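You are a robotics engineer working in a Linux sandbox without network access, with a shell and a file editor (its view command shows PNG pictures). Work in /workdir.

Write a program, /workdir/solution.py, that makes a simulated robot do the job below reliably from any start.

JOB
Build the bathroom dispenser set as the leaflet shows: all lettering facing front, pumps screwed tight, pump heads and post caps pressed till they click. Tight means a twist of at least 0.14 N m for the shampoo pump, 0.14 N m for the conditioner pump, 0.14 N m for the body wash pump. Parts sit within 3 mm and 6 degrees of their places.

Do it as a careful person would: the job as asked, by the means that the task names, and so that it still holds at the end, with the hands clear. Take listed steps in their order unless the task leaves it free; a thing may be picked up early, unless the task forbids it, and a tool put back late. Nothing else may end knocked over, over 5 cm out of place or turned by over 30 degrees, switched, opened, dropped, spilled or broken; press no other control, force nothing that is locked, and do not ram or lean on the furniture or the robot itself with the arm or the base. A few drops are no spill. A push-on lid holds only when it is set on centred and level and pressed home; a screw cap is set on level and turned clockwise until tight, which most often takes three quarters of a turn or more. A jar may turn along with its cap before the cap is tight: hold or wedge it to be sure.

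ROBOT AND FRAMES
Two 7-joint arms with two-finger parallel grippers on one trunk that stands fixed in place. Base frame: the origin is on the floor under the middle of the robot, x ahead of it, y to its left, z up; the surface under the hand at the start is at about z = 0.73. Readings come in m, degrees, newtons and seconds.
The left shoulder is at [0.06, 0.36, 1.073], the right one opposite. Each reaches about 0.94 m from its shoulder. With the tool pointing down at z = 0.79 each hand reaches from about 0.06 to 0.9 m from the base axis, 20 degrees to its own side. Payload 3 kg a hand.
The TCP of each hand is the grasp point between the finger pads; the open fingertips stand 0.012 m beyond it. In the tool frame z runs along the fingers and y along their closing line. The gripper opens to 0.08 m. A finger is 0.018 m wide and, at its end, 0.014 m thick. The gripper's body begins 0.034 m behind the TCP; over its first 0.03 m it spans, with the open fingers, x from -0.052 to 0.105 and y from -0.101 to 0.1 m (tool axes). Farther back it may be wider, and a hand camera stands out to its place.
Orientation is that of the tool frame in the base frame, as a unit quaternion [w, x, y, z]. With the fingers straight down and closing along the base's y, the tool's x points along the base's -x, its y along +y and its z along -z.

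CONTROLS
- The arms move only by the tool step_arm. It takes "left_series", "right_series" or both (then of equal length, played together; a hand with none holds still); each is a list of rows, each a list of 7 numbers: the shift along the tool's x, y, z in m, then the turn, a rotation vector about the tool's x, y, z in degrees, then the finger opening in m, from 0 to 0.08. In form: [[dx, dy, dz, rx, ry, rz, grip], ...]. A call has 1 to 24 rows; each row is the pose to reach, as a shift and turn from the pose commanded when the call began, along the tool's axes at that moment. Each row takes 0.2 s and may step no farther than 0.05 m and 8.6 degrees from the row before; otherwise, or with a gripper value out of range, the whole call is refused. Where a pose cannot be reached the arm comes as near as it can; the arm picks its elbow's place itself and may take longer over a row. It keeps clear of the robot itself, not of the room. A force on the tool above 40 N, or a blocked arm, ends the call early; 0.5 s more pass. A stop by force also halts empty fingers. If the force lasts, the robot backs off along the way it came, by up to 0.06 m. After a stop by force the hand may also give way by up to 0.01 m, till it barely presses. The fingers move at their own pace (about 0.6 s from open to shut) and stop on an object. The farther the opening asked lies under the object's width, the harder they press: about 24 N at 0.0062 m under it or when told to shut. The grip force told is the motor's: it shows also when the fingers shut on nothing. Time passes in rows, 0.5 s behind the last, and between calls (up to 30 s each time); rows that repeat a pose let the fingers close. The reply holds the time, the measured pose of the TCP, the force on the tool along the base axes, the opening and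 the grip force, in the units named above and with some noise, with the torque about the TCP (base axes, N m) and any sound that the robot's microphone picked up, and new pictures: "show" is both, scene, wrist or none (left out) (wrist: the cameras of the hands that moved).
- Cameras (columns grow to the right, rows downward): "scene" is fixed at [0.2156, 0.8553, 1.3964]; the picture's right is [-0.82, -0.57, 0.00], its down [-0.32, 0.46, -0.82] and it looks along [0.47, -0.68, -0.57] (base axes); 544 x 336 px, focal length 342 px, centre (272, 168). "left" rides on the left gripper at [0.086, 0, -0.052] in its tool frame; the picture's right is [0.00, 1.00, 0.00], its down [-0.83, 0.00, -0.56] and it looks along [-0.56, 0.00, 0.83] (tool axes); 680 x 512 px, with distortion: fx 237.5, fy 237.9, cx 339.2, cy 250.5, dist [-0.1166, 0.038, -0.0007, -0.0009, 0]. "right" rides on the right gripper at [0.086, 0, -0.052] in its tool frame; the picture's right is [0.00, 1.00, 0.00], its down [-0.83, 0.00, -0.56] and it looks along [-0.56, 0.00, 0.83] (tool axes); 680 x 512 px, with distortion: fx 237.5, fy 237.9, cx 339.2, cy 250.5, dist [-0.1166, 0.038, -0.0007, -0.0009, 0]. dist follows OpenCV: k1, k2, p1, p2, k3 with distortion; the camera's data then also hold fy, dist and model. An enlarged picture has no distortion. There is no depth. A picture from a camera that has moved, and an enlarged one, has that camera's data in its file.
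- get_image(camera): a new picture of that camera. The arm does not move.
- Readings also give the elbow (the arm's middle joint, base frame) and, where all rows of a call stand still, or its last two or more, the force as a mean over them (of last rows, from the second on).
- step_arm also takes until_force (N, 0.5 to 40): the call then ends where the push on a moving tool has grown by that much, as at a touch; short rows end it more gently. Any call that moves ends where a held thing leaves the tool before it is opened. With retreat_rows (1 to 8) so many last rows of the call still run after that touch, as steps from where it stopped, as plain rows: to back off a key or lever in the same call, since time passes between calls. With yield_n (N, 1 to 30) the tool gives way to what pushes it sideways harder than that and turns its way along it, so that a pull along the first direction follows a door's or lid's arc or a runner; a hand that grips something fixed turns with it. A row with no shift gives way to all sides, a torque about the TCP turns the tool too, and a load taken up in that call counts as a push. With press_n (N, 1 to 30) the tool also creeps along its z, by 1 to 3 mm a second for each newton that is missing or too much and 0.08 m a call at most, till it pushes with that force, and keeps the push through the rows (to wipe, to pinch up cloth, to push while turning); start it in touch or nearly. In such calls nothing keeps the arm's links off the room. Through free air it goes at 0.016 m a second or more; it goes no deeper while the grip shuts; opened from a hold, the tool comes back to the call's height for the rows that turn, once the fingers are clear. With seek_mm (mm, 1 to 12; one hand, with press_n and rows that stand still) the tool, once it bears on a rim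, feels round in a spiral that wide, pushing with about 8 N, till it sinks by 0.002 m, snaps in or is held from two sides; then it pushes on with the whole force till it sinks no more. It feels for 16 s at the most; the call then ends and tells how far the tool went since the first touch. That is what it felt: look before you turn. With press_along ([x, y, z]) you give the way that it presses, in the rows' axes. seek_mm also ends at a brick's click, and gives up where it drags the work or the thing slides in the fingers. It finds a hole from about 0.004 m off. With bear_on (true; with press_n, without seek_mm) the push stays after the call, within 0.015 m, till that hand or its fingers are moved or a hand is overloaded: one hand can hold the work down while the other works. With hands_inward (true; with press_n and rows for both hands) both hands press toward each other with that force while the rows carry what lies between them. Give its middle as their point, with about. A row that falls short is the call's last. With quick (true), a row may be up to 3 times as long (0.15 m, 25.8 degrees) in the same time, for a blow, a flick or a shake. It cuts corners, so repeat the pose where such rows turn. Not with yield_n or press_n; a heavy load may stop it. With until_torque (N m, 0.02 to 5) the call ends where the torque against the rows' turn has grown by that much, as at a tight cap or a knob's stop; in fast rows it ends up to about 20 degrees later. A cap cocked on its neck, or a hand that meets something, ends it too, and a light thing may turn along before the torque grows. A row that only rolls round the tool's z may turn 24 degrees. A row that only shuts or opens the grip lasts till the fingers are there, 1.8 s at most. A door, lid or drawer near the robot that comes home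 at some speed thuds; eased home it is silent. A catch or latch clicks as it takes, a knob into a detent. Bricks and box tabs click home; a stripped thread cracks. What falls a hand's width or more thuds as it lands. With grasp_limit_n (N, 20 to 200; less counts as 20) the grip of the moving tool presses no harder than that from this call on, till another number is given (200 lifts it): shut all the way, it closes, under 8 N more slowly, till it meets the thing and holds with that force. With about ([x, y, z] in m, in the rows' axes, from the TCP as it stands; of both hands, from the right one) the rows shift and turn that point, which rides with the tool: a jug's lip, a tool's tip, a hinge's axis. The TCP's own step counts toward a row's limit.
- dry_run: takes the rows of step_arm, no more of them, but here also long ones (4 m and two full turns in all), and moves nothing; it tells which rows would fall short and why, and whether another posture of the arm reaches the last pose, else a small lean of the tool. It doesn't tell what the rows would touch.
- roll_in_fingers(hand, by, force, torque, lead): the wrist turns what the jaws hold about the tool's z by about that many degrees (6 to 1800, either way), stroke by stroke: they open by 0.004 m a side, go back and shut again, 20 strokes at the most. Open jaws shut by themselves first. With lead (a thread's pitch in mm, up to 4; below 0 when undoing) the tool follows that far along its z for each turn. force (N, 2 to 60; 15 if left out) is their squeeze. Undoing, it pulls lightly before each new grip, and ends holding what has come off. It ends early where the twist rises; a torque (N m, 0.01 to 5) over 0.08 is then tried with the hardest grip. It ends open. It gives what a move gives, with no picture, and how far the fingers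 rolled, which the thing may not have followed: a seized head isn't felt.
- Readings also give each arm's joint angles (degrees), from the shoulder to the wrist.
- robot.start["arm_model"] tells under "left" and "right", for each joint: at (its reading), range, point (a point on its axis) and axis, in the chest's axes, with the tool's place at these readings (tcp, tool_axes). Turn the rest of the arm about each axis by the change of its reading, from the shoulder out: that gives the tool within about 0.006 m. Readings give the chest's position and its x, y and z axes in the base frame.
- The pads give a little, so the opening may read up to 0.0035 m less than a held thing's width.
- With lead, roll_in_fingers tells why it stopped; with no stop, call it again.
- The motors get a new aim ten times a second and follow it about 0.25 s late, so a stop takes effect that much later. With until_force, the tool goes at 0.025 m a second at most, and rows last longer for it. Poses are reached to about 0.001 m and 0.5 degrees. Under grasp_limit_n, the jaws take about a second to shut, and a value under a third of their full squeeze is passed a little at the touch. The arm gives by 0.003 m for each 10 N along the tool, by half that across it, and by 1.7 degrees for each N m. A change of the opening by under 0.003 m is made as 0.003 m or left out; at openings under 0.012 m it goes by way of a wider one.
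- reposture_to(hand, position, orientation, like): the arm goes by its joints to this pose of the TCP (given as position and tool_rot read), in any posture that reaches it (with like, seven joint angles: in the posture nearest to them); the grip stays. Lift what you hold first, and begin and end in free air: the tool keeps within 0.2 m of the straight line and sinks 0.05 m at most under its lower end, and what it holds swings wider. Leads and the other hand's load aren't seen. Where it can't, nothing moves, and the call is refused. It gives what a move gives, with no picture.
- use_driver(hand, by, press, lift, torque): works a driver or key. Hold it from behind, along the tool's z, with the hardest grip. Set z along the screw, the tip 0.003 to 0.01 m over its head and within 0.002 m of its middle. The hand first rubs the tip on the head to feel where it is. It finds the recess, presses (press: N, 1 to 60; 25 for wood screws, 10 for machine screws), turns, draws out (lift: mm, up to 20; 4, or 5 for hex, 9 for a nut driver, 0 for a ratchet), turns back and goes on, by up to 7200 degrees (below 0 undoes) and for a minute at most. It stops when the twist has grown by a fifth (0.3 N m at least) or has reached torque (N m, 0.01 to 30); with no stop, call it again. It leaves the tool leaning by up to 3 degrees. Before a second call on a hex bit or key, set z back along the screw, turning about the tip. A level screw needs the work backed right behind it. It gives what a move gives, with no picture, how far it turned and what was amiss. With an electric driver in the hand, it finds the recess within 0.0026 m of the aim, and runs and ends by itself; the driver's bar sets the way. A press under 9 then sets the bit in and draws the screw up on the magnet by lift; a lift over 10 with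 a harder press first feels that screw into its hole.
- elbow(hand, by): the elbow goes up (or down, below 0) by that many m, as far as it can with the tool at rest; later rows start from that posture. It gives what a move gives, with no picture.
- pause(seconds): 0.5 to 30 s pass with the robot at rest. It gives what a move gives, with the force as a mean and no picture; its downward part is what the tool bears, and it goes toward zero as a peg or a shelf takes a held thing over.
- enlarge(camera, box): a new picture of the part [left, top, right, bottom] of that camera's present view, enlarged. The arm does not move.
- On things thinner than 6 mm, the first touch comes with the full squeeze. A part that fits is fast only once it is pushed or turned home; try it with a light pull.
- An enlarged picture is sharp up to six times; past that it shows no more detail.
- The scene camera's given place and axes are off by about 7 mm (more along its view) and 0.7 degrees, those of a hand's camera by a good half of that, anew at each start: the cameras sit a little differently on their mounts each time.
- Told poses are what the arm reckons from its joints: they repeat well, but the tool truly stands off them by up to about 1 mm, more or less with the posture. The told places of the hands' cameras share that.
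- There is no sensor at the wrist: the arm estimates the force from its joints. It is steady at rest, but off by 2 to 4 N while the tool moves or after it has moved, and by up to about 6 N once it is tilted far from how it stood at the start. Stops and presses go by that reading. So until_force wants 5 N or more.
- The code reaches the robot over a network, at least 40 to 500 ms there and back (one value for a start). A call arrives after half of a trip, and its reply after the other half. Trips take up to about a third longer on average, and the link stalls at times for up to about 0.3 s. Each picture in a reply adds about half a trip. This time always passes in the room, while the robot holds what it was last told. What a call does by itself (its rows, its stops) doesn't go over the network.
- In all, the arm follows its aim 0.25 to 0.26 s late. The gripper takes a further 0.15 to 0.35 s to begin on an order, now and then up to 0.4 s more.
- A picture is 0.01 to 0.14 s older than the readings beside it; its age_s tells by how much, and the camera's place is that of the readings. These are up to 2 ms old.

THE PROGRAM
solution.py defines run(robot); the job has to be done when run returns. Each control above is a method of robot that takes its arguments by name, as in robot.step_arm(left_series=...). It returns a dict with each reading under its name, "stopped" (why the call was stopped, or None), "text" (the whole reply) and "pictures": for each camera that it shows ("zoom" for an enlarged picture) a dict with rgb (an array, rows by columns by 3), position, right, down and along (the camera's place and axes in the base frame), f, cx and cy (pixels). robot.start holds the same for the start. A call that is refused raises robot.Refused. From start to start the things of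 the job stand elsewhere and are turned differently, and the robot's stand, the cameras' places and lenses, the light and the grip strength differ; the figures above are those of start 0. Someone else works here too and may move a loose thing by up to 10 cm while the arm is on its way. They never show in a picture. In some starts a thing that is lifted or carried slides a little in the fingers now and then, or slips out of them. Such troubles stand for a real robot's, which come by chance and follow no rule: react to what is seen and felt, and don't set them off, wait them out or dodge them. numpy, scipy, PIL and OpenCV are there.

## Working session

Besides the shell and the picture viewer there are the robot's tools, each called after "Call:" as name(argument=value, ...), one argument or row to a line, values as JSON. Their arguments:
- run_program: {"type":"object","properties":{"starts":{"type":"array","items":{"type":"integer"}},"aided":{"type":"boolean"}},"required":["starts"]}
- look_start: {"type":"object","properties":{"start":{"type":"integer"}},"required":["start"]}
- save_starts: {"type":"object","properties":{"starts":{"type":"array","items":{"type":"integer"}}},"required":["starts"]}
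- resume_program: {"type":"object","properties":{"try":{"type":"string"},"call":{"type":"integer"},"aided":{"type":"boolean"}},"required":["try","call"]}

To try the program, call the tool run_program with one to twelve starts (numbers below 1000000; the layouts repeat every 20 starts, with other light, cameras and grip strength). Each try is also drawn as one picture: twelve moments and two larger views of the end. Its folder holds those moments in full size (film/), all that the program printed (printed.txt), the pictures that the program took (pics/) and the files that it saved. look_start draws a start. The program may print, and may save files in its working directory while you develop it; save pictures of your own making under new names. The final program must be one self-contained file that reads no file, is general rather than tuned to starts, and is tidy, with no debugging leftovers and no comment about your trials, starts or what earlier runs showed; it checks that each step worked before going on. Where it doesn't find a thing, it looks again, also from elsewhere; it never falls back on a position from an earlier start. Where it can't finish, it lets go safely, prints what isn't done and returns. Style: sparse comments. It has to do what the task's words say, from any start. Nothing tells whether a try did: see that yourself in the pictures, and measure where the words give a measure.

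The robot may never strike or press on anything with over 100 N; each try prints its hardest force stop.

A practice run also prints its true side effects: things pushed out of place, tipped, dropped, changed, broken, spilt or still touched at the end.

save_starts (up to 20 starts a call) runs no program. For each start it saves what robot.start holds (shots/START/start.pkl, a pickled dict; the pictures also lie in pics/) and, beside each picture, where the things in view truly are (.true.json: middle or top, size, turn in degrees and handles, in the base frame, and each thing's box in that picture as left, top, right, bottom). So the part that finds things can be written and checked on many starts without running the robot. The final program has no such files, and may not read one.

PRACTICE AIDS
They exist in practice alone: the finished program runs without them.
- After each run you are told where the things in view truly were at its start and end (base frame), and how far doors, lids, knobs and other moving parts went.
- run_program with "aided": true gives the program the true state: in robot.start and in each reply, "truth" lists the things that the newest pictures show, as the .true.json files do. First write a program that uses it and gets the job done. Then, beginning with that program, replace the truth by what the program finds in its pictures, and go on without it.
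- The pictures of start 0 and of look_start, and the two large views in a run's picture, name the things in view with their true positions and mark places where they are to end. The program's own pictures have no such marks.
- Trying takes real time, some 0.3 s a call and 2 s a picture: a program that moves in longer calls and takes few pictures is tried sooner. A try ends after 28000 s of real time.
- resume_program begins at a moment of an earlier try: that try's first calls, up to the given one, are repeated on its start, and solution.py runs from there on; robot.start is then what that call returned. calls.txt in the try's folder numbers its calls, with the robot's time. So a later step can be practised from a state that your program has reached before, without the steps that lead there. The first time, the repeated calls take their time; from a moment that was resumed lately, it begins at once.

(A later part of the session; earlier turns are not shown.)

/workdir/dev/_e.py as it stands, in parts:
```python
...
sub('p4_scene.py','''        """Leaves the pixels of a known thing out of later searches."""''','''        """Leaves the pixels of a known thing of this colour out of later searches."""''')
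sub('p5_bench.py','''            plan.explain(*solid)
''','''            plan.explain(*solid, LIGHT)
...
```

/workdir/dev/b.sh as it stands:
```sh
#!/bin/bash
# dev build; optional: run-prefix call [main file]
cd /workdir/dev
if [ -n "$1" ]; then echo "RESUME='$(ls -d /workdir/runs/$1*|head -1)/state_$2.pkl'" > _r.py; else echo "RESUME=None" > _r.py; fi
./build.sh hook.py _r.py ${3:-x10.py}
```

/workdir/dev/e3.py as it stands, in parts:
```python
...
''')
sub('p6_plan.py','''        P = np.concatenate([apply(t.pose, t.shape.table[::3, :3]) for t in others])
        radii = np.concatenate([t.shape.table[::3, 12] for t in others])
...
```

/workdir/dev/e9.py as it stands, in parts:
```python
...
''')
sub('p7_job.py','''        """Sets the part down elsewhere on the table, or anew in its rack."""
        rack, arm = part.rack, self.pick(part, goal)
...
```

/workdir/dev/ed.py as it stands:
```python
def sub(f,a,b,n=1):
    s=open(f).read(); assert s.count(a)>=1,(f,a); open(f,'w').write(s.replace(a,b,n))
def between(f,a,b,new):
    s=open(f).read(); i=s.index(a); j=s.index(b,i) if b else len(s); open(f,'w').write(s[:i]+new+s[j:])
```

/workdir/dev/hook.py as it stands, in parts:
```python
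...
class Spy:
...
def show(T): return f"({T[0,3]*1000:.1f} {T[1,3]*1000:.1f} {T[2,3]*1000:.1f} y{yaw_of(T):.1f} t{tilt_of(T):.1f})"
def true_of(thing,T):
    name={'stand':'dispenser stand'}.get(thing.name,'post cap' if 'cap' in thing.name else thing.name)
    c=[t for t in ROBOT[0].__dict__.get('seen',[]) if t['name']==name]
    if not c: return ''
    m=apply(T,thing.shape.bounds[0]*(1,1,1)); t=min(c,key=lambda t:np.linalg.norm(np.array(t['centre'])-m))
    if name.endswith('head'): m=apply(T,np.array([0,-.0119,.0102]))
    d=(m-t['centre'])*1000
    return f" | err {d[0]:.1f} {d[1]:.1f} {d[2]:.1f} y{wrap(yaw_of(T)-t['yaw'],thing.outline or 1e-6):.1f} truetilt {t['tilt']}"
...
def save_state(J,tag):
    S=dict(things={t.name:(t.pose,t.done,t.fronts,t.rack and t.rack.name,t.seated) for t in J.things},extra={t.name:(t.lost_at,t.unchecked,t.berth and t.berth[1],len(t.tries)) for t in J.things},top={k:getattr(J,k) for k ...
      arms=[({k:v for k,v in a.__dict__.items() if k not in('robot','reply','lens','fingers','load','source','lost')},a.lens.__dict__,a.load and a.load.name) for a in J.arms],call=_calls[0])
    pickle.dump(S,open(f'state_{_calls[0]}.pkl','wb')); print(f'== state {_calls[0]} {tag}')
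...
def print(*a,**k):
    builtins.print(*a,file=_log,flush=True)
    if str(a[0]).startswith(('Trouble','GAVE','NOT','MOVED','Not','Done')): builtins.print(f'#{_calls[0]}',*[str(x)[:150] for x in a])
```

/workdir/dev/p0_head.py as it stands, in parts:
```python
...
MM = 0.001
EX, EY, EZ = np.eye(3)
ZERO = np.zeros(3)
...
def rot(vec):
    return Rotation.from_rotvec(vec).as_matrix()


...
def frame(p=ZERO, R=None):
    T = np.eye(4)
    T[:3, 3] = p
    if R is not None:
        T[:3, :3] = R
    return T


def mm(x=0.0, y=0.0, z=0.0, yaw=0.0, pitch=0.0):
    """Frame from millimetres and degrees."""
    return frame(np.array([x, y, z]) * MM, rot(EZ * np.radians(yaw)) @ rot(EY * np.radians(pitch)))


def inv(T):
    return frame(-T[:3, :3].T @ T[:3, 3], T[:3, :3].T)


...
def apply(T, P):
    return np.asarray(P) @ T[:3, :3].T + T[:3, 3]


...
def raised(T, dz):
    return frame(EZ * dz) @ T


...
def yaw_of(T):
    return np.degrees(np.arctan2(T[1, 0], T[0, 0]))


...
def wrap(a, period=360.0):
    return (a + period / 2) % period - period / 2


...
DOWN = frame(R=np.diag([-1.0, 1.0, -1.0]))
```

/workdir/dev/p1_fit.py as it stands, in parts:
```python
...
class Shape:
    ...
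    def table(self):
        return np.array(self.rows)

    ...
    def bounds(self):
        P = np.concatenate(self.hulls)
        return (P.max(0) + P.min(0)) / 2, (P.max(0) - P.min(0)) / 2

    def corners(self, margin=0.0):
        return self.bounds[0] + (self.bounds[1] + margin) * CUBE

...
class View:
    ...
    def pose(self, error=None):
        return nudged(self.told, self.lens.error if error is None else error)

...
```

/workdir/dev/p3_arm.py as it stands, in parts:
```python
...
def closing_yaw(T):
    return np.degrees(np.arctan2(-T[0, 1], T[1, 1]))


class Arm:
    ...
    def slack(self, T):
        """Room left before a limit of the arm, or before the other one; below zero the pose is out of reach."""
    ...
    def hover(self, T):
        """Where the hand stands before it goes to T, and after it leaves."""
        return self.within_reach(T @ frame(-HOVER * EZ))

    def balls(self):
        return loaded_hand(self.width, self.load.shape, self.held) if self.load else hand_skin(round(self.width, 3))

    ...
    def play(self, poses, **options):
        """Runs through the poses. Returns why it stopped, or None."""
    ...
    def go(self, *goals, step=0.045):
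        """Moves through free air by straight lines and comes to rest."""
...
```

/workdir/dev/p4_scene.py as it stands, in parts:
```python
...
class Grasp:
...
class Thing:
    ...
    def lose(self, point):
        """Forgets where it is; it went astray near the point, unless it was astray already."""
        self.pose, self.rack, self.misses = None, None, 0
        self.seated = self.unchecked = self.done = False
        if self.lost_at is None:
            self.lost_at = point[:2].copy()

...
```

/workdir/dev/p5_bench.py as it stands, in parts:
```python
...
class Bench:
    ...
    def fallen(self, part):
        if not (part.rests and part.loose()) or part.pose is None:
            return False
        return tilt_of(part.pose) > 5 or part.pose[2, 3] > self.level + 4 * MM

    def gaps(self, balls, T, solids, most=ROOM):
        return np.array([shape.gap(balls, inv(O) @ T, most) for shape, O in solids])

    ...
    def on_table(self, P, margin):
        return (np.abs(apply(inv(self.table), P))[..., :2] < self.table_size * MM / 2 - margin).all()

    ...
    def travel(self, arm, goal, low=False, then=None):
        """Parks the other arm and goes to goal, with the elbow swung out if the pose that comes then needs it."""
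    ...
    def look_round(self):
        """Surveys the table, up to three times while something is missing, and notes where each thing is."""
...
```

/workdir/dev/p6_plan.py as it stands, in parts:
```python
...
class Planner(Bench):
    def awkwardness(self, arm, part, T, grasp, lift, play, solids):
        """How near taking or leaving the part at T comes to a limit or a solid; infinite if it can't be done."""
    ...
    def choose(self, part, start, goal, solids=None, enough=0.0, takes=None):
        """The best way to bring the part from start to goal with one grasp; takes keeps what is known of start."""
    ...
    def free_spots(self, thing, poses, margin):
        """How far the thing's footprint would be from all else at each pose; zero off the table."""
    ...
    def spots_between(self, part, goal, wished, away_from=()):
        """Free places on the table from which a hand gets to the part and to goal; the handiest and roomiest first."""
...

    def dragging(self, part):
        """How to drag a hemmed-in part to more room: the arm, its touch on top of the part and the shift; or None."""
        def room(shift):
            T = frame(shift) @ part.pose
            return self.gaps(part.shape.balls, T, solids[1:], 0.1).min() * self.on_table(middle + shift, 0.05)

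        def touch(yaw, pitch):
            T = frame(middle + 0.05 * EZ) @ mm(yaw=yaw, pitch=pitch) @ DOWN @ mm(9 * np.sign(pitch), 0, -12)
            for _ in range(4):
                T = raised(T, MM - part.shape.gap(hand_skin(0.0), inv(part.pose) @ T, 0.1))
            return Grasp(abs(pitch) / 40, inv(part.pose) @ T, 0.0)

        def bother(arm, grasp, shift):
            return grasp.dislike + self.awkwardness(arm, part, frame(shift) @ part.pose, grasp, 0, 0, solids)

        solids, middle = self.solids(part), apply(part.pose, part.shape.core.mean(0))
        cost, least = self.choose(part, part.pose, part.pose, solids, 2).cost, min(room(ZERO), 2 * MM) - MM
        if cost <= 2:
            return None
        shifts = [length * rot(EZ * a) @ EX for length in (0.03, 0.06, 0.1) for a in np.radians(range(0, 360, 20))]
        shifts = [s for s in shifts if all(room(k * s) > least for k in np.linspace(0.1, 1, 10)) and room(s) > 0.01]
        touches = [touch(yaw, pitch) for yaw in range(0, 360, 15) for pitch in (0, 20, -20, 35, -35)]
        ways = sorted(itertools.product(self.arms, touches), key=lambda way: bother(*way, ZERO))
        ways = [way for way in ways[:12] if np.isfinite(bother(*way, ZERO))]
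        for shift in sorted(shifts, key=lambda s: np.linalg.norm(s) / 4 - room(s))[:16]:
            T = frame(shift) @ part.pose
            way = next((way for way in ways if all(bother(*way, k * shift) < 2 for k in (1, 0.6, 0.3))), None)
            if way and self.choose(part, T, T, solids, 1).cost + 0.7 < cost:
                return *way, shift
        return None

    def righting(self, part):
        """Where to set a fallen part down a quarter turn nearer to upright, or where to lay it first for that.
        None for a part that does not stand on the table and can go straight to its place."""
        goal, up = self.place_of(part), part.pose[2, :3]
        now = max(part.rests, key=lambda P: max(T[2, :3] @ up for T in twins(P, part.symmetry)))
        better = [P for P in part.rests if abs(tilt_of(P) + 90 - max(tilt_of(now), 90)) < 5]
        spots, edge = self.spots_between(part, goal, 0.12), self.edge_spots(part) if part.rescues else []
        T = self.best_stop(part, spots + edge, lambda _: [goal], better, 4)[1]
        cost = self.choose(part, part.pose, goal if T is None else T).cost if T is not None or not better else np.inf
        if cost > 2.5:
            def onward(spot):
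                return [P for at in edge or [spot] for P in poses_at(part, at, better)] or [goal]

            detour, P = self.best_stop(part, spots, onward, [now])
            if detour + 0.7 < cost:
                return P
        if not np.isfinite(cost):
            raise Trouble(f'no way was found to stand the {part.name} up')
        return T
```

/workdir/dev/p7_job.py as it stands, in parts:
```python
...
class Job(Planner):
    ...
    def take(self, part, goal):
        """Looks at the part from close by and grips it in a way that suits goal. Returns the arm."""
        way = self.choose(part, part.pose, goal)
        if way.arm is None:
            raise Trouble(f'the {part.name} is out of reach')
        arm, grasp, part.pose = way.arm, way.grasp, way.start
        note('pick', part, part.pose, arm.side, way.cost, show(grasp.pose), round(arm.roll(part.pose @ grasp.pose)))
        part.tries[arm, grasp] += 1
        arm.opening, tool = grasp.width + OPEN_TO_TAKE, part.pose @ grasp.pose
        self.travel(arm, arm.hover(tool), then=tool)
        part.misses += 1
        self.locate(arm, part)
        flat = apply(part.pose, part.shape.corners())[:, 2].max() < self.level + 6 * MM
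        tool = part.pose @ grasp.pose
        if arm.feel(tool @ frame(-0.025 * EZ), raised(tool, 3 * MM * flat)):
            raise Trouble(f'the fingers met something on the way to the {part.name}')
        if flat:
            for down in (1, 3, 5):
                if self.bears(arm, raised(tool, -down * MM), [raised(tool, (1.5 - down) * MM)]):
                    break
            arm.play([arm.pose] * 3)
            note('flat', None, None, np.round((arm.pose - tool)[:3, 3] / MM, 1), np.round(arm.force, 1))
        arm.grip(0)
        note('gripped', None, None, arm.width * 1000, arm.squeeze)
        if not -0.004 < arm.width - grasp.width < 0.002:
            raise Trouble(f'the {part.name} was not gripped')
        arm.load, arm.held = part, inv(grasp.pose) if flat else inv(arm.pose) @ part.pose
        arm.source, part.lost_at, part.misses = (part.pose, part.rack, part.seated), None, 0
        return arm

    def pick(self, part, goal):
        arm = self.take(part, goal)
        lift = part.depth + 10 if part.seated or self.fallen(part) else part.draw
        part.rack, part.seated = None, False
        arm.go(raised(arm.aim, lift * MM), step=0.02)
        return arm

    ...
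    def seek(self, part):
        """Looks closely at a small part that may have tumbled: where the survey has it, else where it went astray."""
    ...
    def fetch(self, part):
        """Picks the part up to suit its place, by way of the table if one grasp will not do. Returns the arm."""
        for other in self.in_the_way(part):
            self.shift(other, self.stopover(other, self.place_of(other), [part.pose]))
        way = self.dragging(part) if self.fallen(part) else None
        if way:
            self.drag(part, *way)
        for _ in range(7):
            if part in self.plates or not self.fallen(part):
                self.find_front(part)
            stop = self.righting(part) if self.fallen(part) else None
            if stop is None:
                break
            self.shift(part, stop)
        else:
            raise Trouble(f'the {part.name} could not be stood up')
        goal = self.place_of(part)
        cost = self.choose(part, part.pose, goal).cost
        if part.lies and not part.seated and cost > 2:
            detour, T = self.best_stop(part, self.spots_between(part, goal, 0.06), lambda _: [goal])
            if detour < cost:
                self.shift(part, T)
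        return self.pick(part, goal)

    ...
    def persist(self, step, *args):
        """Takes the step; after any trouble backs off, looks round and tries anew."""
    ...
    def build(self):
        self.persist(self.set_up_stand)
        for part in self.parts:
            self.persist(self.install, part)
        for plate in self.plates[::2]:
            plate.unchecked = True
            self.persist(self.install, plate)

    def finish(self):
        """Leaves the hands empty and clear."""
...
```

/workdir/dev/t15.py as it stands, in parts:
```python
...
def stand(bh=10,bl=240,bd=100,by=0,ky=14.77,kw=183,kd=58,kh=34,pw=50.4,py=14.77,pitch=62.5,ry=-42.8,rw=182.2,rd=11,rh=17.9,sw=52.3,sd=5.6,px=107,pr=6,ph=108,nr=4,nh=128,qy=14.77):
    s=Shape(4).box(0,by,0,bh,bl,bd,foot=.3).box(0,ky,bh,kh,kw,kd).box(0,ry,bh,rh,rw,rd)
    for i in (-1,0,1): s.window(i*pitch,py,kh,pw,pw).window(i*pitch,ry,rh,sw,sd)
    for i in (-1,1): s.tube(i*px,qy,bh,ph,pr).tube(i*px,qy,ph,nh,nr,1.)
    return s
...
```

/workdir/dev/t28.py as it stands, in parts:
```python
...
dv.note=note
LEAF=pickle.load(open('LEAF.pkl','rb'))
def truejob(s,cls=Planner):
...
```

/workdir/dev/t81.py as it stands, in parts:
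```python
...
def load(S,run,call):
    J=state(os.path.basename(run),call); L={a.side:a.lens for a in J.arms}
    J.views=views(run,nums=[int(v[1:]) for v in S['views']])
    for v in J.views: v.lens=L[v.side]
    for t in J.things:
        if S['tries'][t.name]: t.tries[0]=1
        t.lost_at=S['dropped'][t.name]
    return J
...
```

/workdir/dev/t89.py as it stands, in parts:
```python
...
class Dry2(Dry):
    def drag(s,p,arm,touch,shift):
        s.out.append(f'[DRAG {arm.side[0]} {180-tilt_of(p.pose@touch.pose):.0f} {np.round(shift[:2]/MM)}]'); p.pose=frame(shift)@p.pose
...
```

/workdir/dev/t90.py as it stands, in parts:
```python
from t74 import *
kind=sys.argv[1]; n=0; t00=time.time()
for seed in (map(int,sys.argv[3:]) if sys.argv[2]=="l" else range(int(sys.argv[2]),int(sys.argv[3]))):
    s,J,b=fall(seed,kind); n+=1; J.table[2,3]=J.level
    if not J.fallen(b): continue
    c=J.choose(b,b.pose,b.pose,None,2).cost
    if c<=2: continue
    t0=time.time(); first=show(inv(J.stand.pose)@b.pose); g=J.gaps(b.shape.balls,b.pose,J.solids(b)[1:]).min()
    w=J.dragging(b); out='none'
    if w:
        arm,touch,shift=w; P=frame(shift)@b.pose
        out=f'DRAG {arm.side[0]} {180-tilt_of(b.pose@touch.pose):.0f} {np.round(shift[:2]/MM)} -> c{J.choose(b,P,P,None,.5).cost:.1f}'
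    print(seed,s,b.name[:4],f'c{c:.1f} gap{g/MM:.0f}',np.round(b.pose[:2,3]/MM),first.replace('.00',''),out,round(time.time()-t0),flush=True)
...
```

```bash
cd /workdir/dev; cat > x22.py <<'E'
def full(robot):
    J=robot.job=Job(robot)
    try: J.build()
    except (Trouble,robot.Refused) as t: print('GAVE UP',t); save_state(J,'gave up')
    J.finish()
    print('NOT PLACED',[p.name for p in J.parts if not p.done])
def tip(J,part):
    arm=J.pick(part,part.pose)
    spot=J.spots_between(part,part.pose,0.1)[0]
    yaw=closing_yaw(arm.aim)
    lean=-22 if part in J.plates else 42
    T=frame(spot[:3,3]+0.035*EZ,(mm(yaw=yaw,pitch=lean)@inv(mm(yaw=yaw))@arm.aim)[:3,:3])
    J.travel(arm,T,True); arm.opening=arm.width+.02; arm.load=None; arm.play([arm.aim]*6); part.lose(spot[:3,3])
    arm.go(arm.hover(arm.aim))
def test(J,part):
    J.seek(part)
    if not J.fallen(part): return print('MOVED upright',part.name)
    real=J.choose
    J.choose=lambda p,a,b,*k,**kw: real(p,a,b,*k,**kw)._replace(cost=np.inf) if a is part.pose else real(p,a,b,*k,**kw)
    try: way=J.dragging(part)
    finally: del J.choose
    if not way: return print('MOVED no way',part.name)
    P=part.pose; J.drag(part,*way)
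    print('MOVED DRAGGED',part.name,show(P),'by',np.round(way[2]/MM),'->',show(part.pose),true_of(part,part.pose))
def run(robot):
    robot=Spy(robot)
    if any(t['name']=='dispenser stand' and abs(t['centre'][0]-.51)<.002 and abs(t['centre'][1]+.096)<.002 for t in robot.start['truth']): return full(robot)
    J=robot.job=Job(robot); J.look_round()
    for part in (J.plates[0],J.caps[0],J.heads[0],J.plates[2],J.heads[1],J.caps[1]):
        try:
            J.persist(tip,J,part); J.stale=True
            J.persist(test,J,part); J.persist(test,J,part)
        except (Trouble,robot.Refused) as t: print('GAVE UP',part.name,t)
    J.finish()
ATTEMPTS=4
E
./b.sh "" "" x22.py
```

```text
2506 ../solution.py
```

Call:
run_program(
  starts=[201,5],
  aided=true,
)

```text
start 201: the program ran to its end; ended at 1426 s after 540 calls; force stops 0; side effects: none; picture: runs/053_start201/film.png
truly, at the start (base frame, m): dispenser stand middle [0.51, -0.096, 0.794], turned 6.0 degrees; shampoo bottle middle [0.659, 0.052, 0.791], turned -39.0 degrees; shampoo name plate middle [0.426, 0.211, 0.748], turned -86.0 degrees; conditioner bottle middle [0.537, 0.4, 0.791], turned 46.0 degrees; conditioner name plate middle [0.432, 0.129, 0.748], turned -86.0 degrees; body wash bottle middle [0.781, 0.188, 0.791], turned 95.0 degrees; body wash name plate middle [0.421, 0.292, 0.748], turned -86.0 degrees; lock bar middle [0.537, 0.172, 0.746], turned -67.0 degrees; shampoo pump middle [0.655, -0.233, 0.806], turned -109.0 degrees; shampoo pump head middle [0.543, -0.294, 0.74], turned -2.0 degrees; conditioner pump middle [0.636, -0.288, 0.806], turned -109.0 degrees; conditioner pump head middle [0.451, -0.202, 0.74], turned -88.0 degrees; body wash pump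 middle [0.617, -0.343, 0.806], turned -109.0 degrees; body wash pump head middle [0.408, -0.305, 0.74], turned 13.0 degrees; post cap middle [0.51, -0.228, 0.739], turned -58.0 degrees; post cap middle [0.543, -0.366, 0.739], turned -122.0 degrees
truly, at the end (base frame, m): dispenser stand middle [0.521, -0.06, 0.794], turned -50.0 degrees; shampoo bottle middle [0.494, -0.002, 0.803], turned -50.0 degrees; shampoo name plate middle [0.449, -0.039, 0.756], turned -50.0 degrees; conditioner bottle middle [0.533, -0.049, 0.803], turned -49.0 degrees; conditioner name plate middle [0.489, -0.087, 0.756], turned -50.0 degrees; body wash bottle middle [0.573, -0.097, 0.803], turned -49.0 degrees; body wash name plate middle [0.529, -0.134, 0.756], turned -50.0 degrees; lock bar middle [0.534, -0.05, 0.843], turned -50.0 degrees; shampoo pump middle [0.494, -0.002, 0.827], turned -69.0 degrees; shampoo pump head middle [0.485, -0.01, 0.889], turned -51.0 degrees; conditioner pump middle [0.533, -0.049, 0.828], turned -88.0 degrees; conditioner pump head middle [0.524, -0.057, 0.889], turned -51.0 degrees; body wash pump middle [0.573, -0.097, 0.828], turned -67.0 degrees; body wash pump head middle [0.564, -0.105, 0.889], turned -51.0 degrees; post cap middle [0.465, 0.031, 0.857], turned -65.0 degrees; post cap middle [0.601, -0.131, 0.857], turned -130.0 degrees
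#540 NOT PLACED []

start 5: the program ran to its end; ended at 5176 s after 1764 calls; force stops 1, the hardest at 40 N; side effects: dispensers shampoo head on the floor; dispensers conditioner head on the floor; picture: runs/053_start5/film.png
truly, at the start (base frame, m): dispenser stand middle [0.555, 0.075, 0.794], turned -81.0 degrees; shampoo bottle middle [0.679, 0.432, 0.791], turned 131.0 degrees; shampoo name plate middle [0.417, 0.285, 0.748], turned -99.0 degrees; conditioner bottle middle [0.727, 0.548, 0.791], turned -163.0 degrees; conditioner name plate middle [0.405, 0.204, 0.748], turned -99.0 degrees; body wash bottle middle [0.65, 0.336, 0.791], turned -117.0 degrees; body wash name plate middle [0.429, 0.366, 0.748], turned -99.0 degrees; lock bar middle [0.553, 0.376, 0.746], turned -87.0 degrees; shampoo pump middle [0.666, -0.15, 0.806], turned -115.0 degrees; shampoo pump head middle [0.514, -0.167, 0.74], turned -91.0 degrees; conditioner pump middle [0.641, -0.203, 0.806], turned -115.0 degrees; conditioner pump head middle [0.446, -0.124, 0.74], turned -110.0 degrees; body wash pump middle [0.617, -0.255, 0.806], turned -115.0 degrees; body wash pump head middle [0.419, -0.219, 0.74], turned -61.0 degrees; post cap middle [0.536, -0.118, 0.739], turned -7.0 degrees; post cap middle [0.491, -0.252, 0.739], turned -71.0 degrees
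truly, at the end (base frame, m): dispenser stand middle [0.555, 0.075, 0.794], turned -81.0 degrees; shampoo bottle middle [0.679, 0.432, 0.791], turned 131.0 degrees; shampoo name plate middle [0.416, 0.285, 0.748], turned -98.0 degrees; conditioner bottle middle [0.727, 0.548, 0.791], turned -163.0 degrees; conditioner name plate middle [0.404, 0.204, 0.748], turned -98.0 degrees; body wash bottle middle [0.65, 0.336, 0.791], turned -117.0 degrees; body wash name plate middle [0.419, 0.491, 0.732], turned -86.0 degrees; lock bar middle [0.553, 0.376, 0.746], turned -87.0 degrees; shampoo pump middle [0.666, -0.15, 0.806], turned -115.0 degrees; shampoo pump head middle [0.247, 0.076, 0.01], turned 139.0 degrees; conditioner pump middle [0.641, -0.203, 0.806], turned -115.0 degrees; conditioner pump head middle [0.58, -0.366, 0.01], turned -24.0 degrees; body wash pump middle [0.617, -0.255, 0.806], turned -115.0 degrees; body wash pump head middle [0.419, -0.219, 0.74], turned -61.0 degrees; post cap middle [0.459, -0.146, 0.739], turned -39.0 degrees; post cap middle [0.455, -0.354, 0.739], turned 60.0 degrees
#54 Trouble: no clear way for the left arm.
#99 Trouble: no clear way for the left arm.
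#147 Trouble: no clear way for the left arm.
#189 Trouble: no clear way for the left arm.
#189 GAVE UP shampoo name plate no clear way for the left arm
#292 MOVED DRAGGED left post cap (454.8 -336.7 739.5 y-17.5 t90.0) by [-15. -26.   0.] -> (446.9 -349.4 739.5 y-70.9 t90.0)  | err 0.0 0.7 0.5 y0.0 truetilt 87
#319 MOVED DRAGGED left post cap (446.8 -349.5 739.5 y-70.7 t90.0) by [28. 10.  0.] -> (446.4 -348.4 739.5 y-70.6 t90.0)  | err -0.4 0.8 0.5 y0.0 truetilt 88
#407 Trouble: the shampoo pump head was not found.
#484 Trouble: the shampoo pump head was not found.
#562 Trouble: the shampoo pump head was not found.
#639 Trouble: the shampoo pump head was not found.
#639 GAVE UP shampoo pump head the shampoo pump head was not found
#718 Trouble: no clear way for the left arm.
#812 Trouble: no clear way for the left arm.
#990 MOVED no way body wash name plate
#1000 MOVED no way body wash name plate
#1012 MOVED t2813 conditioner pump head by 55 [0.529, -0.385, 0.018] y-141.0 -> [0.58, -0.366, 0.01] y-24.0 tilt 180
#1095 Trouble: the conditioner pump head was not found.
#1177 Trouble: the conditioner pump head was not found.
#1264 Trouble: the conditioner pump head was not found.
#1345 Trouble: the conditioner pump head was not found.
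#1345 GAVE UP conditioner pump head the conditioner pump head was not found
#1511 Trouble: the right post cap was not found.
#1596 Trouble: the right post cap was not found.
#1680 Trouble: the right post cap was not found.
#1760 Trouble: the right post cap was not found.
#1760 GAVE UP right post cap the right post cap was not found
```

```bash
cd /workdir; f=runs/053_start5/log.txt; grep -n -A14 ' drag ' $f | cut -c1-190 | head -40; grep -n 'stopped: ' $f | grep -v None | cut -c1-260 | head; grep -n -B3 -A25 'pick right post cap' $f | cut -c1-170 | head -60; grep -c . $f
```

```text
194:  #274 v80 t735 c154 drag left post cap (454.8 -336.7 739.5 y-17.5 t90.0) right (461.6 -340.1 760.8 y-180.0 t180.0) [-15. -26.   0.] 
195-  #277 v80 t753 c154 felt   0.7 left [-0.4  1.6  0.6] 
196-  #278 v80 t757 c154 felt   0.3 left [1.1 2.4 2.7] 
197-  #279 v80 t758 c154 bears   [0.1 0.1 0.3] [0.7 2.  2. ] 1 
198-  #280 v80 t760 c154 bears   [0.6 0.1 2.2] [1.  0.4 6.5] 1 
199-  #281 v80 t763 c154 felt   1.7 left [-0.3  3.3  7.5] 
200-  #285 v80 t773 c154 felt   0.7 left [-0.7  2.1  0.8] 
201-  #288 v81 t780 c154 felt   0.3 left [-0.2  1.   2.1] 
202-  #291 v82 t786 c155 felt   0.5 left [0.5 2.1 2. ] 
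203-  #292 v83 t786 c155 cand left post cap  0.500 -1.000 -1.000 
204-  #292 v83 t786 c155 cand left post cap  0.500 -1.000 -1.000 
205-  #292 v83 t786 c155 cand left post cap (455.1 -355.2 730.5 y-14.8 t0.0) 0.841 0.618 0.000 
206-  #292 v83 t786 c156 cand left post cap (446.9 -349.4 739.5 y-70.9 t90.0) 0.841 0.864 0.030 
207-  #292 v83 t786 c157 cand left post cap (453.8 -353.0 749.5 y105.8 t180.0) 0.841 0.613 0.030 
208-  #292 v83 t786 c157 found left post cap (446.9 -349.4 739.5 y-70.9 t90.0)  | err 0.0 0.7 0.5 y0.0 truetilt 87
--
219:  #301 v86 t806 c164 drag left post cap (446.8 -349.5 739.5 y-70.7 t90.0) right (453.7 -352.8 760.8 y-180.0 t180.0) [28. 10.  0.] 
220-  #304 v86 t823 c164 felt   0.3 left [0.8 0.9 0.9] 
221-  #305 v86 t826 c164 felt   0.7 left [-0.8  0.5  1.8] 
222-  #306 v86 t828 c164 bears   [0.  0.2 0.6] [0.7 0.9 3. ] 1 
223-  #307 v86 t830 c164 bears   [0.  0.2 2.5] [1.7 0.2 7.6] 1 
224-      #308 step_arm {'until_force': 15} stopped: stopped in row 4 (right hand): the force on the tool passed its limit at 40 N (the readings are from after the stop) {}
225-  #308 v86 t831 c164 felt   23.5 left [-0.3  2.3  6.5] 
226-  #312 v86 t842 c164 felt   0.2 left [-0.9 -0.3  2.7] 
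227-  #315 v87 t848 c165 felt   0.7 left [0.6 1.2 0.5] 
228-  #318 v88 t854 c165 felt   0.3 left [-0.9  0.5  0.7] 
229-  #319 v89 t854 c165 cand left post cap  0.500 -1.000 -1.000 
230-  #319 v89 t854 c165 cand left post cap  0.500 -1.000 -1.000 
231-  #319 v89 t854 c165 cand left post cap (454.7 -354.0 730.5 y-24.8 t0.0) 0.857 0.570 0.000 
232-  #319 v89 t854 c166 cand left post cap (446.4 -348.4 739.5 y-70.6 t90.0) 0.857 0.868 0.030 
233-  #319 v89 t854 c167 cand left post cap (451.8 -355.0 749.5 y12.5 t180.0) 0.857 0.593 0.030 
224:      #308 step_arm {'until_force': 15} stopped: stopped in row 4 (right hand): the force on the tool passed its limit at 40 N (the readings are from after the stop) {}
1384-  #1416 v516 t4056 c1313 cand body wash name plate (432.5 493.3 732.5 y94.5 t90.0) 0.360 0.854 0.000 
1385-  #1416 v516 t4056 c1318 cand body wash name plate (419.5 492.3 726.0 y-85.2 t36.3) 0.946 0.462 0.150 
1386-  #1416 v516 t4056 c1322 cand body wash name plate (432.6 493.0 736.5 y93.3 t98.3) 0.995 0.796 0.200 
1387:  #1416 v516 t4056 c1322 pick right post cap (535.6 -117.8 730.5 y5.9 t0.0) right 0.000 (0.0 0.0 16.0 y180.0 t180.0) -66 
1388-      #1418 reposture_to {} stopped: None {}
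1389-  #1421 v516 t4104 c1323 felt   0.6 left [-0.4  1.3 -0.3] 
1390-  #1422 v517 t4104 c1323 sight right post cap (535.5 -117.6 730.4 y5.9 t0.0) 0.773  | err -0.5 0.4 0.9 y0.0 truetilt 0
1391-  #1423 v517 t4109 c1323 felt   0.7 left [ 1.2 -0.1  1.9] 
1392-  #1424 v517 t4110 c1323 gripped   17.100 28.100 
1393-  #1429 v517 t4124 c1323 felt   0.7 left [ 0.5  2.2 -2.2] 
1394-      #1437 reposture_to {} stopped: None {}
1395-      #1444 reposture_to {} stopped: None {}
1396-  #1454 v527 t4172 c1325 found stand (555.2 76.1 730.5 y-80.8 t0.0) 0.830  | err 0.2 1.1 -0.0 y0.2 truetilt 0
1397-  #1454 v527 t4172 c1327 cand pump rack (641.6 -202.5 730.5 y65.2 t0.0) 0.621 0.778 0.000 
1398-  #1454 v527 t4172 c1328 cand shampoo bottle (678.8 433.1 730.5 y40.9 t0.0) 0.810 0.850 0.000 
1399-  #1454 v527 t4172 c1330 cand conditioner bottle (726.5 549.1 730.5 y16.7 t0.0) 0.995 0.800 0.000 
1400-  #1454 v527 t4172 c1332 cand body wash bottle (649.9 337.3 730.5 y63.4 t0.0) 0.970 0.830 0.000 
1401-  #1454 v527 t4172 c1334 cand plate rack (415.9 286.3 730.5 y81.9 t0.0) 0.759 0.922 0.000 
1402-  #1454 v527 t4172 c1335 cand lock bar (552.7 377.0 742.5 y92.7 t0.0) 0.626 0.822 0.000 
1403-  #1454 v527 t4172 c1336 cand shampoo pump head (566.5 145.0 878.0 y-79.5 t0.0) 0.500 0.111 -1.000 
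1404-  #1454 v527 t4172 c1336 cand shampoo pump head (565.2 142.1 884.5 y-81.8 t0.0) 0.500 0.126 -1.000 
1405-  #1454 v527 t4172 c1337 cand conditioner pump head (565.2 76.0 878.0 y-80.5 t0.0) 0.500 0.086 -1.000 
1406-  #1454 v527 t4172 c1338 cand conditioner pump head (569.0 74.3 884.5 y-86.3 t0.0) 0.500 0.071 -1.000 
1407-  #1454 v527 t4172 c1339 cand conditioner pump head (459.3 -148.9 730.5 y61.2 t0.0) 0.324 0.209 0.000 
1408-  #1454 v527 t4172 c1340 cand conditioner pump head (464.1 -153.9 742.5 y-155.8 t90.0) 0.760 0.280 0.030 
1409-  #1454 v527 t4172 c1341 cand conditioner pump head (444.4 -362.7 742.5 y139.6 t90.0) 0.450 0.274 0.030 
1410-  #1454 v527 t4172 c1342 cand conditioner pump head (467.4 -155.3 742.5 y-138.6 t90.0) 0.760 0.276 0.030 
1411-  #1454 v527 t4172 c1343 cand conditioner pump head (459.0 -341.3 742.5 y-22.8 t90.0) 0.450 0.225 0.030 
1412-  #1454 v527 t4172 c1344 cand conditioner pump head (457.5 -147.5 750.9 y-120.1 t180.0) 0.760 0.279 0.030 
1915
```

View /workdir/runs/053_start5/film.png

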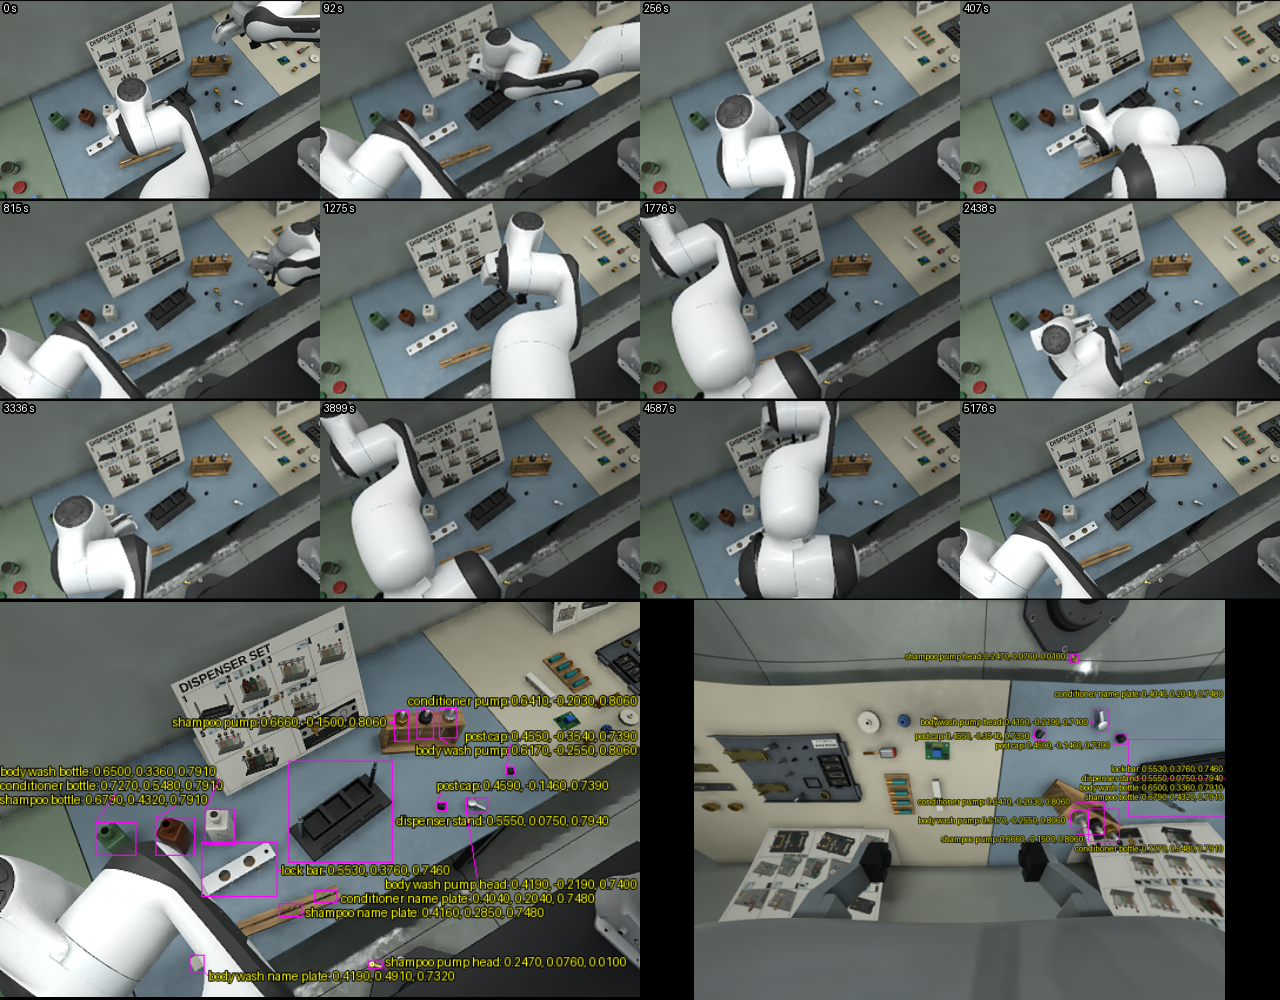

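```bash
cd /workdir/dev; python3 - <<'E'
from ed import *
sub('p5_bench.py','''    def gaps(self, balls''','''    def lies_flat(self, part):
        return apply(part.pose, part.shape.corners())[:, 2].max() < self.level + 6 * MM

    def gaps(self, balls''')
sub('p7_job.py','''        flat = apply(part.pose, part.shape.corners())[:, 2].max() < self.level + 6 * MM
        tool = part.pose @ grasp.pose
''','''        flat, tool = self.lies_flat(part), part.pose @ grasp.pose
''')
sub('p7_job.py','self.dragging(part) if self.fallen(part) else None','self.dragging(part) if self.lies_flat(part) else None')
between('p6_plan.py','    def dragging(self, part):','    def righting(self, part):','''    def dragging(self, part):
        """How to drag a flat part that is hemmed in to more room: the arm, its touch and the shift; or None."""
        def room(shift):
            T = frame(shift) @ part.pose
            return self.gaps(part.shape.balls, T, solids[1:], 0.1).min() * self.on_table(middle + shift, 0.03)

        def touch(yaw, pitch):
            T = mm(*middle[:2] / MM, self.level / MM + 5, yaw, pitch) @ DOWN @ mm(9 * np.sign(pitch), 0, -12)
            return Grasp(abs(pitch) / 40, inv(part.pose) @ T, 0.0)

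        def bother(arm, grasp, shift):
            return grasp.dislike + self.awkwardness(arm, part, frame(shift) @ part.pose, grasp, 0, 0, solids)

        solids, middle = self.solids(part), apply(part.pose, part.shape.bounds[0])
        cost, least = self.choose(part, part.pose, part.pose, solids, 2.5).cost, min(room(ZERO), 2 * MM) - MM
        if cost <= 2.5:
            return None
        shifts = [length * rot(EZ * a) @ EX for length in (0.03, 0.06, 0.1) for a in np.radians(range(0, 360, 20))]
        shifts = [s for s in shifts if all(room(k * s) > least for k in np.linspace(0.1, 1, 10)) and room(s) > 0.01]
        touches = [touch(yaw, pitch) for yaw in range(0, 360, 15) for pitch in (0, 20, -20, 35, -35)]
        ways = sorted(itertools.product(self.arms, touches), key=lambda way: bother(*way, ZERO))[:12]
        for shift in sorted(shifts, key=lambda s: np.linalg.norm(s) / 4 - room(s))[:16]:
            T = frame(shift) @ part.pose
            way = next((way for way in ways if all(bother(*way, k * shift) < 3.5 for k in (1, 0, 0.6, 0.3))), None)
            if way and self.choose(part, T, T, solids, 1).cost + 0.7 < cost:
                return *way, shift
        return None

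''')
E
cat > t92.py <<'E'
from t74 import *
J=truejob(1,Dry); J.level=J.stand.pose[2,3]; J.table[2,3]=J.level; J.stand.pose=mm(521,-60,J.level/MM,-60); b=J.plates[2]
for q in J.parts[:J.parts.index(b)]: q.pose=J.stand.pose@q.goal; q.seated=True; q.rack=None
b.rack=None; b.pose=next(T for a in (-62,118,28,-152) for T in [mm(465,275,J.level/MM,a)@b.rests[2]] if abs(wrap(yaw_of(T)+62))<2)
print(show(b.pose),J.lies_flat(b),J.choose(b,b.pose,b.pose).cost); w=J.dragging(b); print(w and (w[0].side,show(b.pose@w[1].pose),w[2]))
E
timeout 60 python3 t92.py & timeout 80 python3 t90.py plates l 38 153 262; wait
cat > x22.py <<'E'
def run(robot):
    robot=Spy(robot)
    J=robot.job=Job(robot); J.look_round(); part=J.plates[2]
    try:
        arm=J.pick(part,part.pose)
        spots=[mm(x,y,J.level/MM) for x in range(450,621,20) for y in range(100,501,20)]
        spot=spots[J.free_spots(part,spots,.08).argmax()]
        P=spot@mm(0,0,22,yaw_of(part.pose))@frame(R=rot(-EX*np.radians(40)))
        J.travel(arm,P@inv(arm.held),True); arm.opening=arm.width+.02; arm.load=None; arm.play([arm.aim]*6); part.lose(spot[:3,3])
        arm.go(arm.hover(arm.aim)); J.seek(part)
        for k in range(2):
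            if not J.lies_flat(part): print('MOVED upright'); break
            real=J.choose
            J.choose=lambda p,a,b,*k,**kw: real(p,a,b,*k,**kw)._replace(cost=np.inf) if a is part.pose else real(p,a,b,*k,**kw)
            way=J.dragging(part); del J.choose
            if not way: print('MOVED no way'); break
            if k:
                T=part.pose@way[1].pose; tip=T@mm(z=12)
                way=way[0],Grasp(0,inv(part.pose)@mm(*tip[:3,3]/MM,closing_yaw(T),20)@DOWN@mm(9,0,-12),0),-way[2]
            P=part.pose; J.drag(part,*way)
            print('MOVED DRAGGED',show(P),'by',np.round(way[2]/MM),'->',show(part.pose),true_of(part,part.pose))
    except (Trouble,robot.Refused) as t: print('GAVE UP',part.name,t)
E
./b.sh "" "" x22.py
```

```text
(477.36 281.57 732.00 yaw -62.00 tilt 90.00) True inf
('left', '(465.00 275.00 747.00 yaw 60.00 tilt 180.00)', array([0.05      , 0.08660254, 0.        ]))
38 6 cond cinf gap1 [448. 183.] (-151.92 7.10 2 yaw -97.08 tilt 90) DRAG r 35 [-23.  19.] -> c1.1 7
153 13 body c3.0 gap3 [470. 110.] (-159.91 42.87 2 yaw -38.43 tilt 90) DRAG r 20 [100.   0.] -> c1.0 8
262 14 body c3.3 gap4 [579. 196.] (-156.18 -0.97 2 yaw 1.39 tilt 90) DRAG l 20 [56. 21.] -> c1.2 6
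plates 3 23.649123668670654
2492 ../solution.py
```

Call:
run_program(
  starts=[7],
  aided=true,
)

```text
start 7: the program ran to its end; ended at 159 s after 55 calls; force stops 0; side effects: dispensers wash name is still touched; picture: runs/054_start7/film.png
truly, at the start (base frame, m): dispenser stand middle [0.642, -0.106, 0.794], turned -178.0 degrees; shampoo bottle middle [0.594, 0.454, 0.791], turned 170.0 degrees; shampoo name plate middle [0.538, 0.18, 0.748], turned -87.0 degrees; conditioner bottle middle [0.678, 0.476, 0.791], turned -135.0 degrees; conditioner name plate middle [0.543, 0.098, 0.748], turned -87.0 degrees; body wash bottle middle [0.776, 0.113, 0.791], turned 68.0 degrees; body wash name plate middle [0.534, 0.262, 0.748], turned -87.0 degrees; lock bar middle [0.637, 0.168, 0.746], turned -72.0 degrees; shampoo pump middle [0.72, -0.24, 0.806], turned -58.0 degrees; shampoo pump head middle [0.518, -0.375, 0.74], turned -131.0 degrees; conditioner pump middle [0.751, -0.289, 0.806], turned -58.0 degrees; conditioner pump head middle [0.54, -0.223, 0.74], turned -123.0 degrees; body wash pump middle [0.781, -0.338, 0.806], turned -58.0 degrees; body wash pump head middle [0.505, -0.299, 0.74], turned -114.0 degrees; post cap middle [0.628, -0.226, 0.739], turned -56.0 degrees; post cap middle [0.559, -0.304, 0.739], turned -93.0 degrees
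truly, at the end (base frame, m): dispenser stand middle [0.642, -0.106, 0.794], turned -178.0 degrees; shampoo bottle middle [0.594, 0.454, 0.791], turned 170.0 degrees; shampoo name plate middle [0.538, 0.18, 0.748], turned -87.0 degrees; conditioner bottle middle [0.678, 0.476, 0.791], turned -135.0 degrees; conditioner name plate middle [0.543, 0.098, 0.748], turned -87.0 degrees; body wash bottle middle [0.776, 0.113, 0.791], turned 68.0 degrees; body wash name plate middle [0.534, 0.262, 0.773], turned -87.0 degrees; lock bar middle [0.637, 0.168, 0.746], turned -72.0 degrees; shampoo pump middle [0.72, -0.24, 0.806], turned -58.0 degrees; shampoo pump head middle [0.518, -0.375, 0.74], turned -131.0 degrees; conditioner pump middle [0.751, -0.289, 0.806], turned -58.0 degrees; conditioner pump head middle [0.54, -0.223, 0.74], turned -123.0 degrees; body wash pump middle [0.781, -0.338, 0.806], turned -58.0 degrees; body wash pump head middle [0.505, -0.299, 0.74], turned -114.0 degrees; post cap middle [0.628, -0.226, 0.739], turned -56.0 degrees; post cap middle [0.559, -0.304, 0.739], turned -93.0 degrees
#55 GAVE UP body wash name plate no clear way for the left arm
```

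```bash
cd /workdir/dev; python3 - <<'E'
from ed import *
between('x22.py','        spots=[mm','        arm.go(arm.hover','''        spot=mm(470,300,J.level/MM)
        Ps=[spot@mm(0,0,14,yaw_of(part.pose))@frame(R=rot(EX*np.radians(a)))@inv(arm.held) for a in (35,-35)]
        T=max(Ps,key=tilt_of); print('MOVED to',show(T),J.gaps(arm.balls(),T,J.solids()).min(),arm.slack(T))
        arm.go(raised(T,.04),T); arm.opening=arm.width+.02; arm.load=None; arm.play([arm.aim]*6); part.lose(spot[:3,3])
''')
E
./b.sh "" "" x22.py
```

```text
2492 ../solution.py
```

Call:
run_program(
  starts=[7],
  aided=true,
)

```text
start 7: the program ran to its end; ended at 198 s after 67 calls; force stops 0; side effects: dispensers wash name on the floor; picture: runs/055_start7/film.png
truly, at the start (base frame, m): dispenser stand middle [0.642, -0.106, 0.794], turned -178.0 degrees; shampoo bottle middle [0.594, 0.454, 0.791], turned 170.0 degrees; shampoo name plate middle [0.538, 0.18, 0.748], turned -87.0 degrees; conditioner bottle middle [0.678, 0.476, 0.791], turned -135.0 degrees; conditioner name plate middle [0.543, 0.098, 0.748], turned -87.0 degrees; body wash bottle middle [0.776, 0.113, 0.791], turned 68.0 degrees; body wash name plate middle [0.534, 0.262, 0.748], turned -87.0 degrees; lock bar middle [0.637, 0.168, 0.746], turned -72.0 degrees; shampoo pump middle [0.72, -0.24, 0.806], turned -58.0 degrees; shampoo pump head middle [0.518, -0.375, 0.74], turned -131.0 degrees; conditioner pump middle [0.751, -0.289, 0.806], turned -58.0 degrees; conditioner pump head middle [0.54, -0.223, 0.74], turned -123.0 degrees; body wash pump middle [0.781, -0.338, 0.806], turned -58.0 degrees; body wash pump head middle [0.505, -0.299, 0.74], turned -114.0 degrees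; post cap middle [0.628, -0.226, 0.739], turned -56.0 degrees; post cap middle [0.559, -0.304, 0.739], turned -93.0 degrees
truly, at the end (base frame, m): dispenser stand middle [0.642, -0.106, 0.794], turned -178.0 degrees; shampoo bottle middle [0.594, 0.454, 0.791], turned 170.0 degrees; shampoo name plate middle [0.538, 0.18, 0.748], turned -87.0 degrees; conditioner bottle middle [0.678, 0.476, 0.791], turned -135.0 degrees; conditioner name plate middle [0.543, 0.098, 0.748], turned -87.0 degrees; body wash bottle middle [0.776, 0.113, 0.791], turned 68.0 degrees; body wash name plate middle [0.315, 0.281, 0.014], turned 136.0 degrees; lock bar middle [0.637, 0.168, 0.746], turned -72.0 degrees; shampoo pump middle [0.72, -0.24, 0.806], turned -58.0 degrees; shampoo pump head middle [0.518, -0.375, 0.74], turned -131.0 degrees; conditioner pump middle [0.751, -0.289, 0.806], turned -58.0 degrees; conditioner pump head middle [0.54, -0.223, 0.74], turned -123.0 degrees; body wash pump middle [0.781, -0.338, 0.806], turned -58.0 degrees; body wash pump head middle [0.505, -0.299, 0.74], turned -114.0 degrees; post cap middle [0.628, -0.226, 0.739], turned -56.0 degrees; post cap middle [0.559, -0.304, 0.739], turned -93.0 degrees
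#55 MOVED to (459.3 299.5 767.8 y2.6 t167.8) 0.012952847127297978 1.6800009472825337
#67 GAVE UP body wash name plate the body wash name plate was not found
```

```bash
cd /workdir/dev; python3 - <<'E'
from ed import *
import pickle
print(pickle.load(open('LEAF.pkl','rb'))[7][1:])
sub('x22.py','spot=mm(470,300,J.level/MM)','spot=mm(560,352,J.level/MM); print("MOVED on table",J.on_table(spot[:3,3],.06))')
E
./b.sh "" "" x22.py
```

```text
(array([[1.        , 0.        , 0.        , 0.745     ],
       [0.        , 1.        , 0.        , 0.0045    ],
       [0.        , 0.        , 1.        , 0.73034396],
       [0.        , 0.        , 0.        , 1.        ]]), array([ 606., 1071.]))
2492 ../solution.py
```

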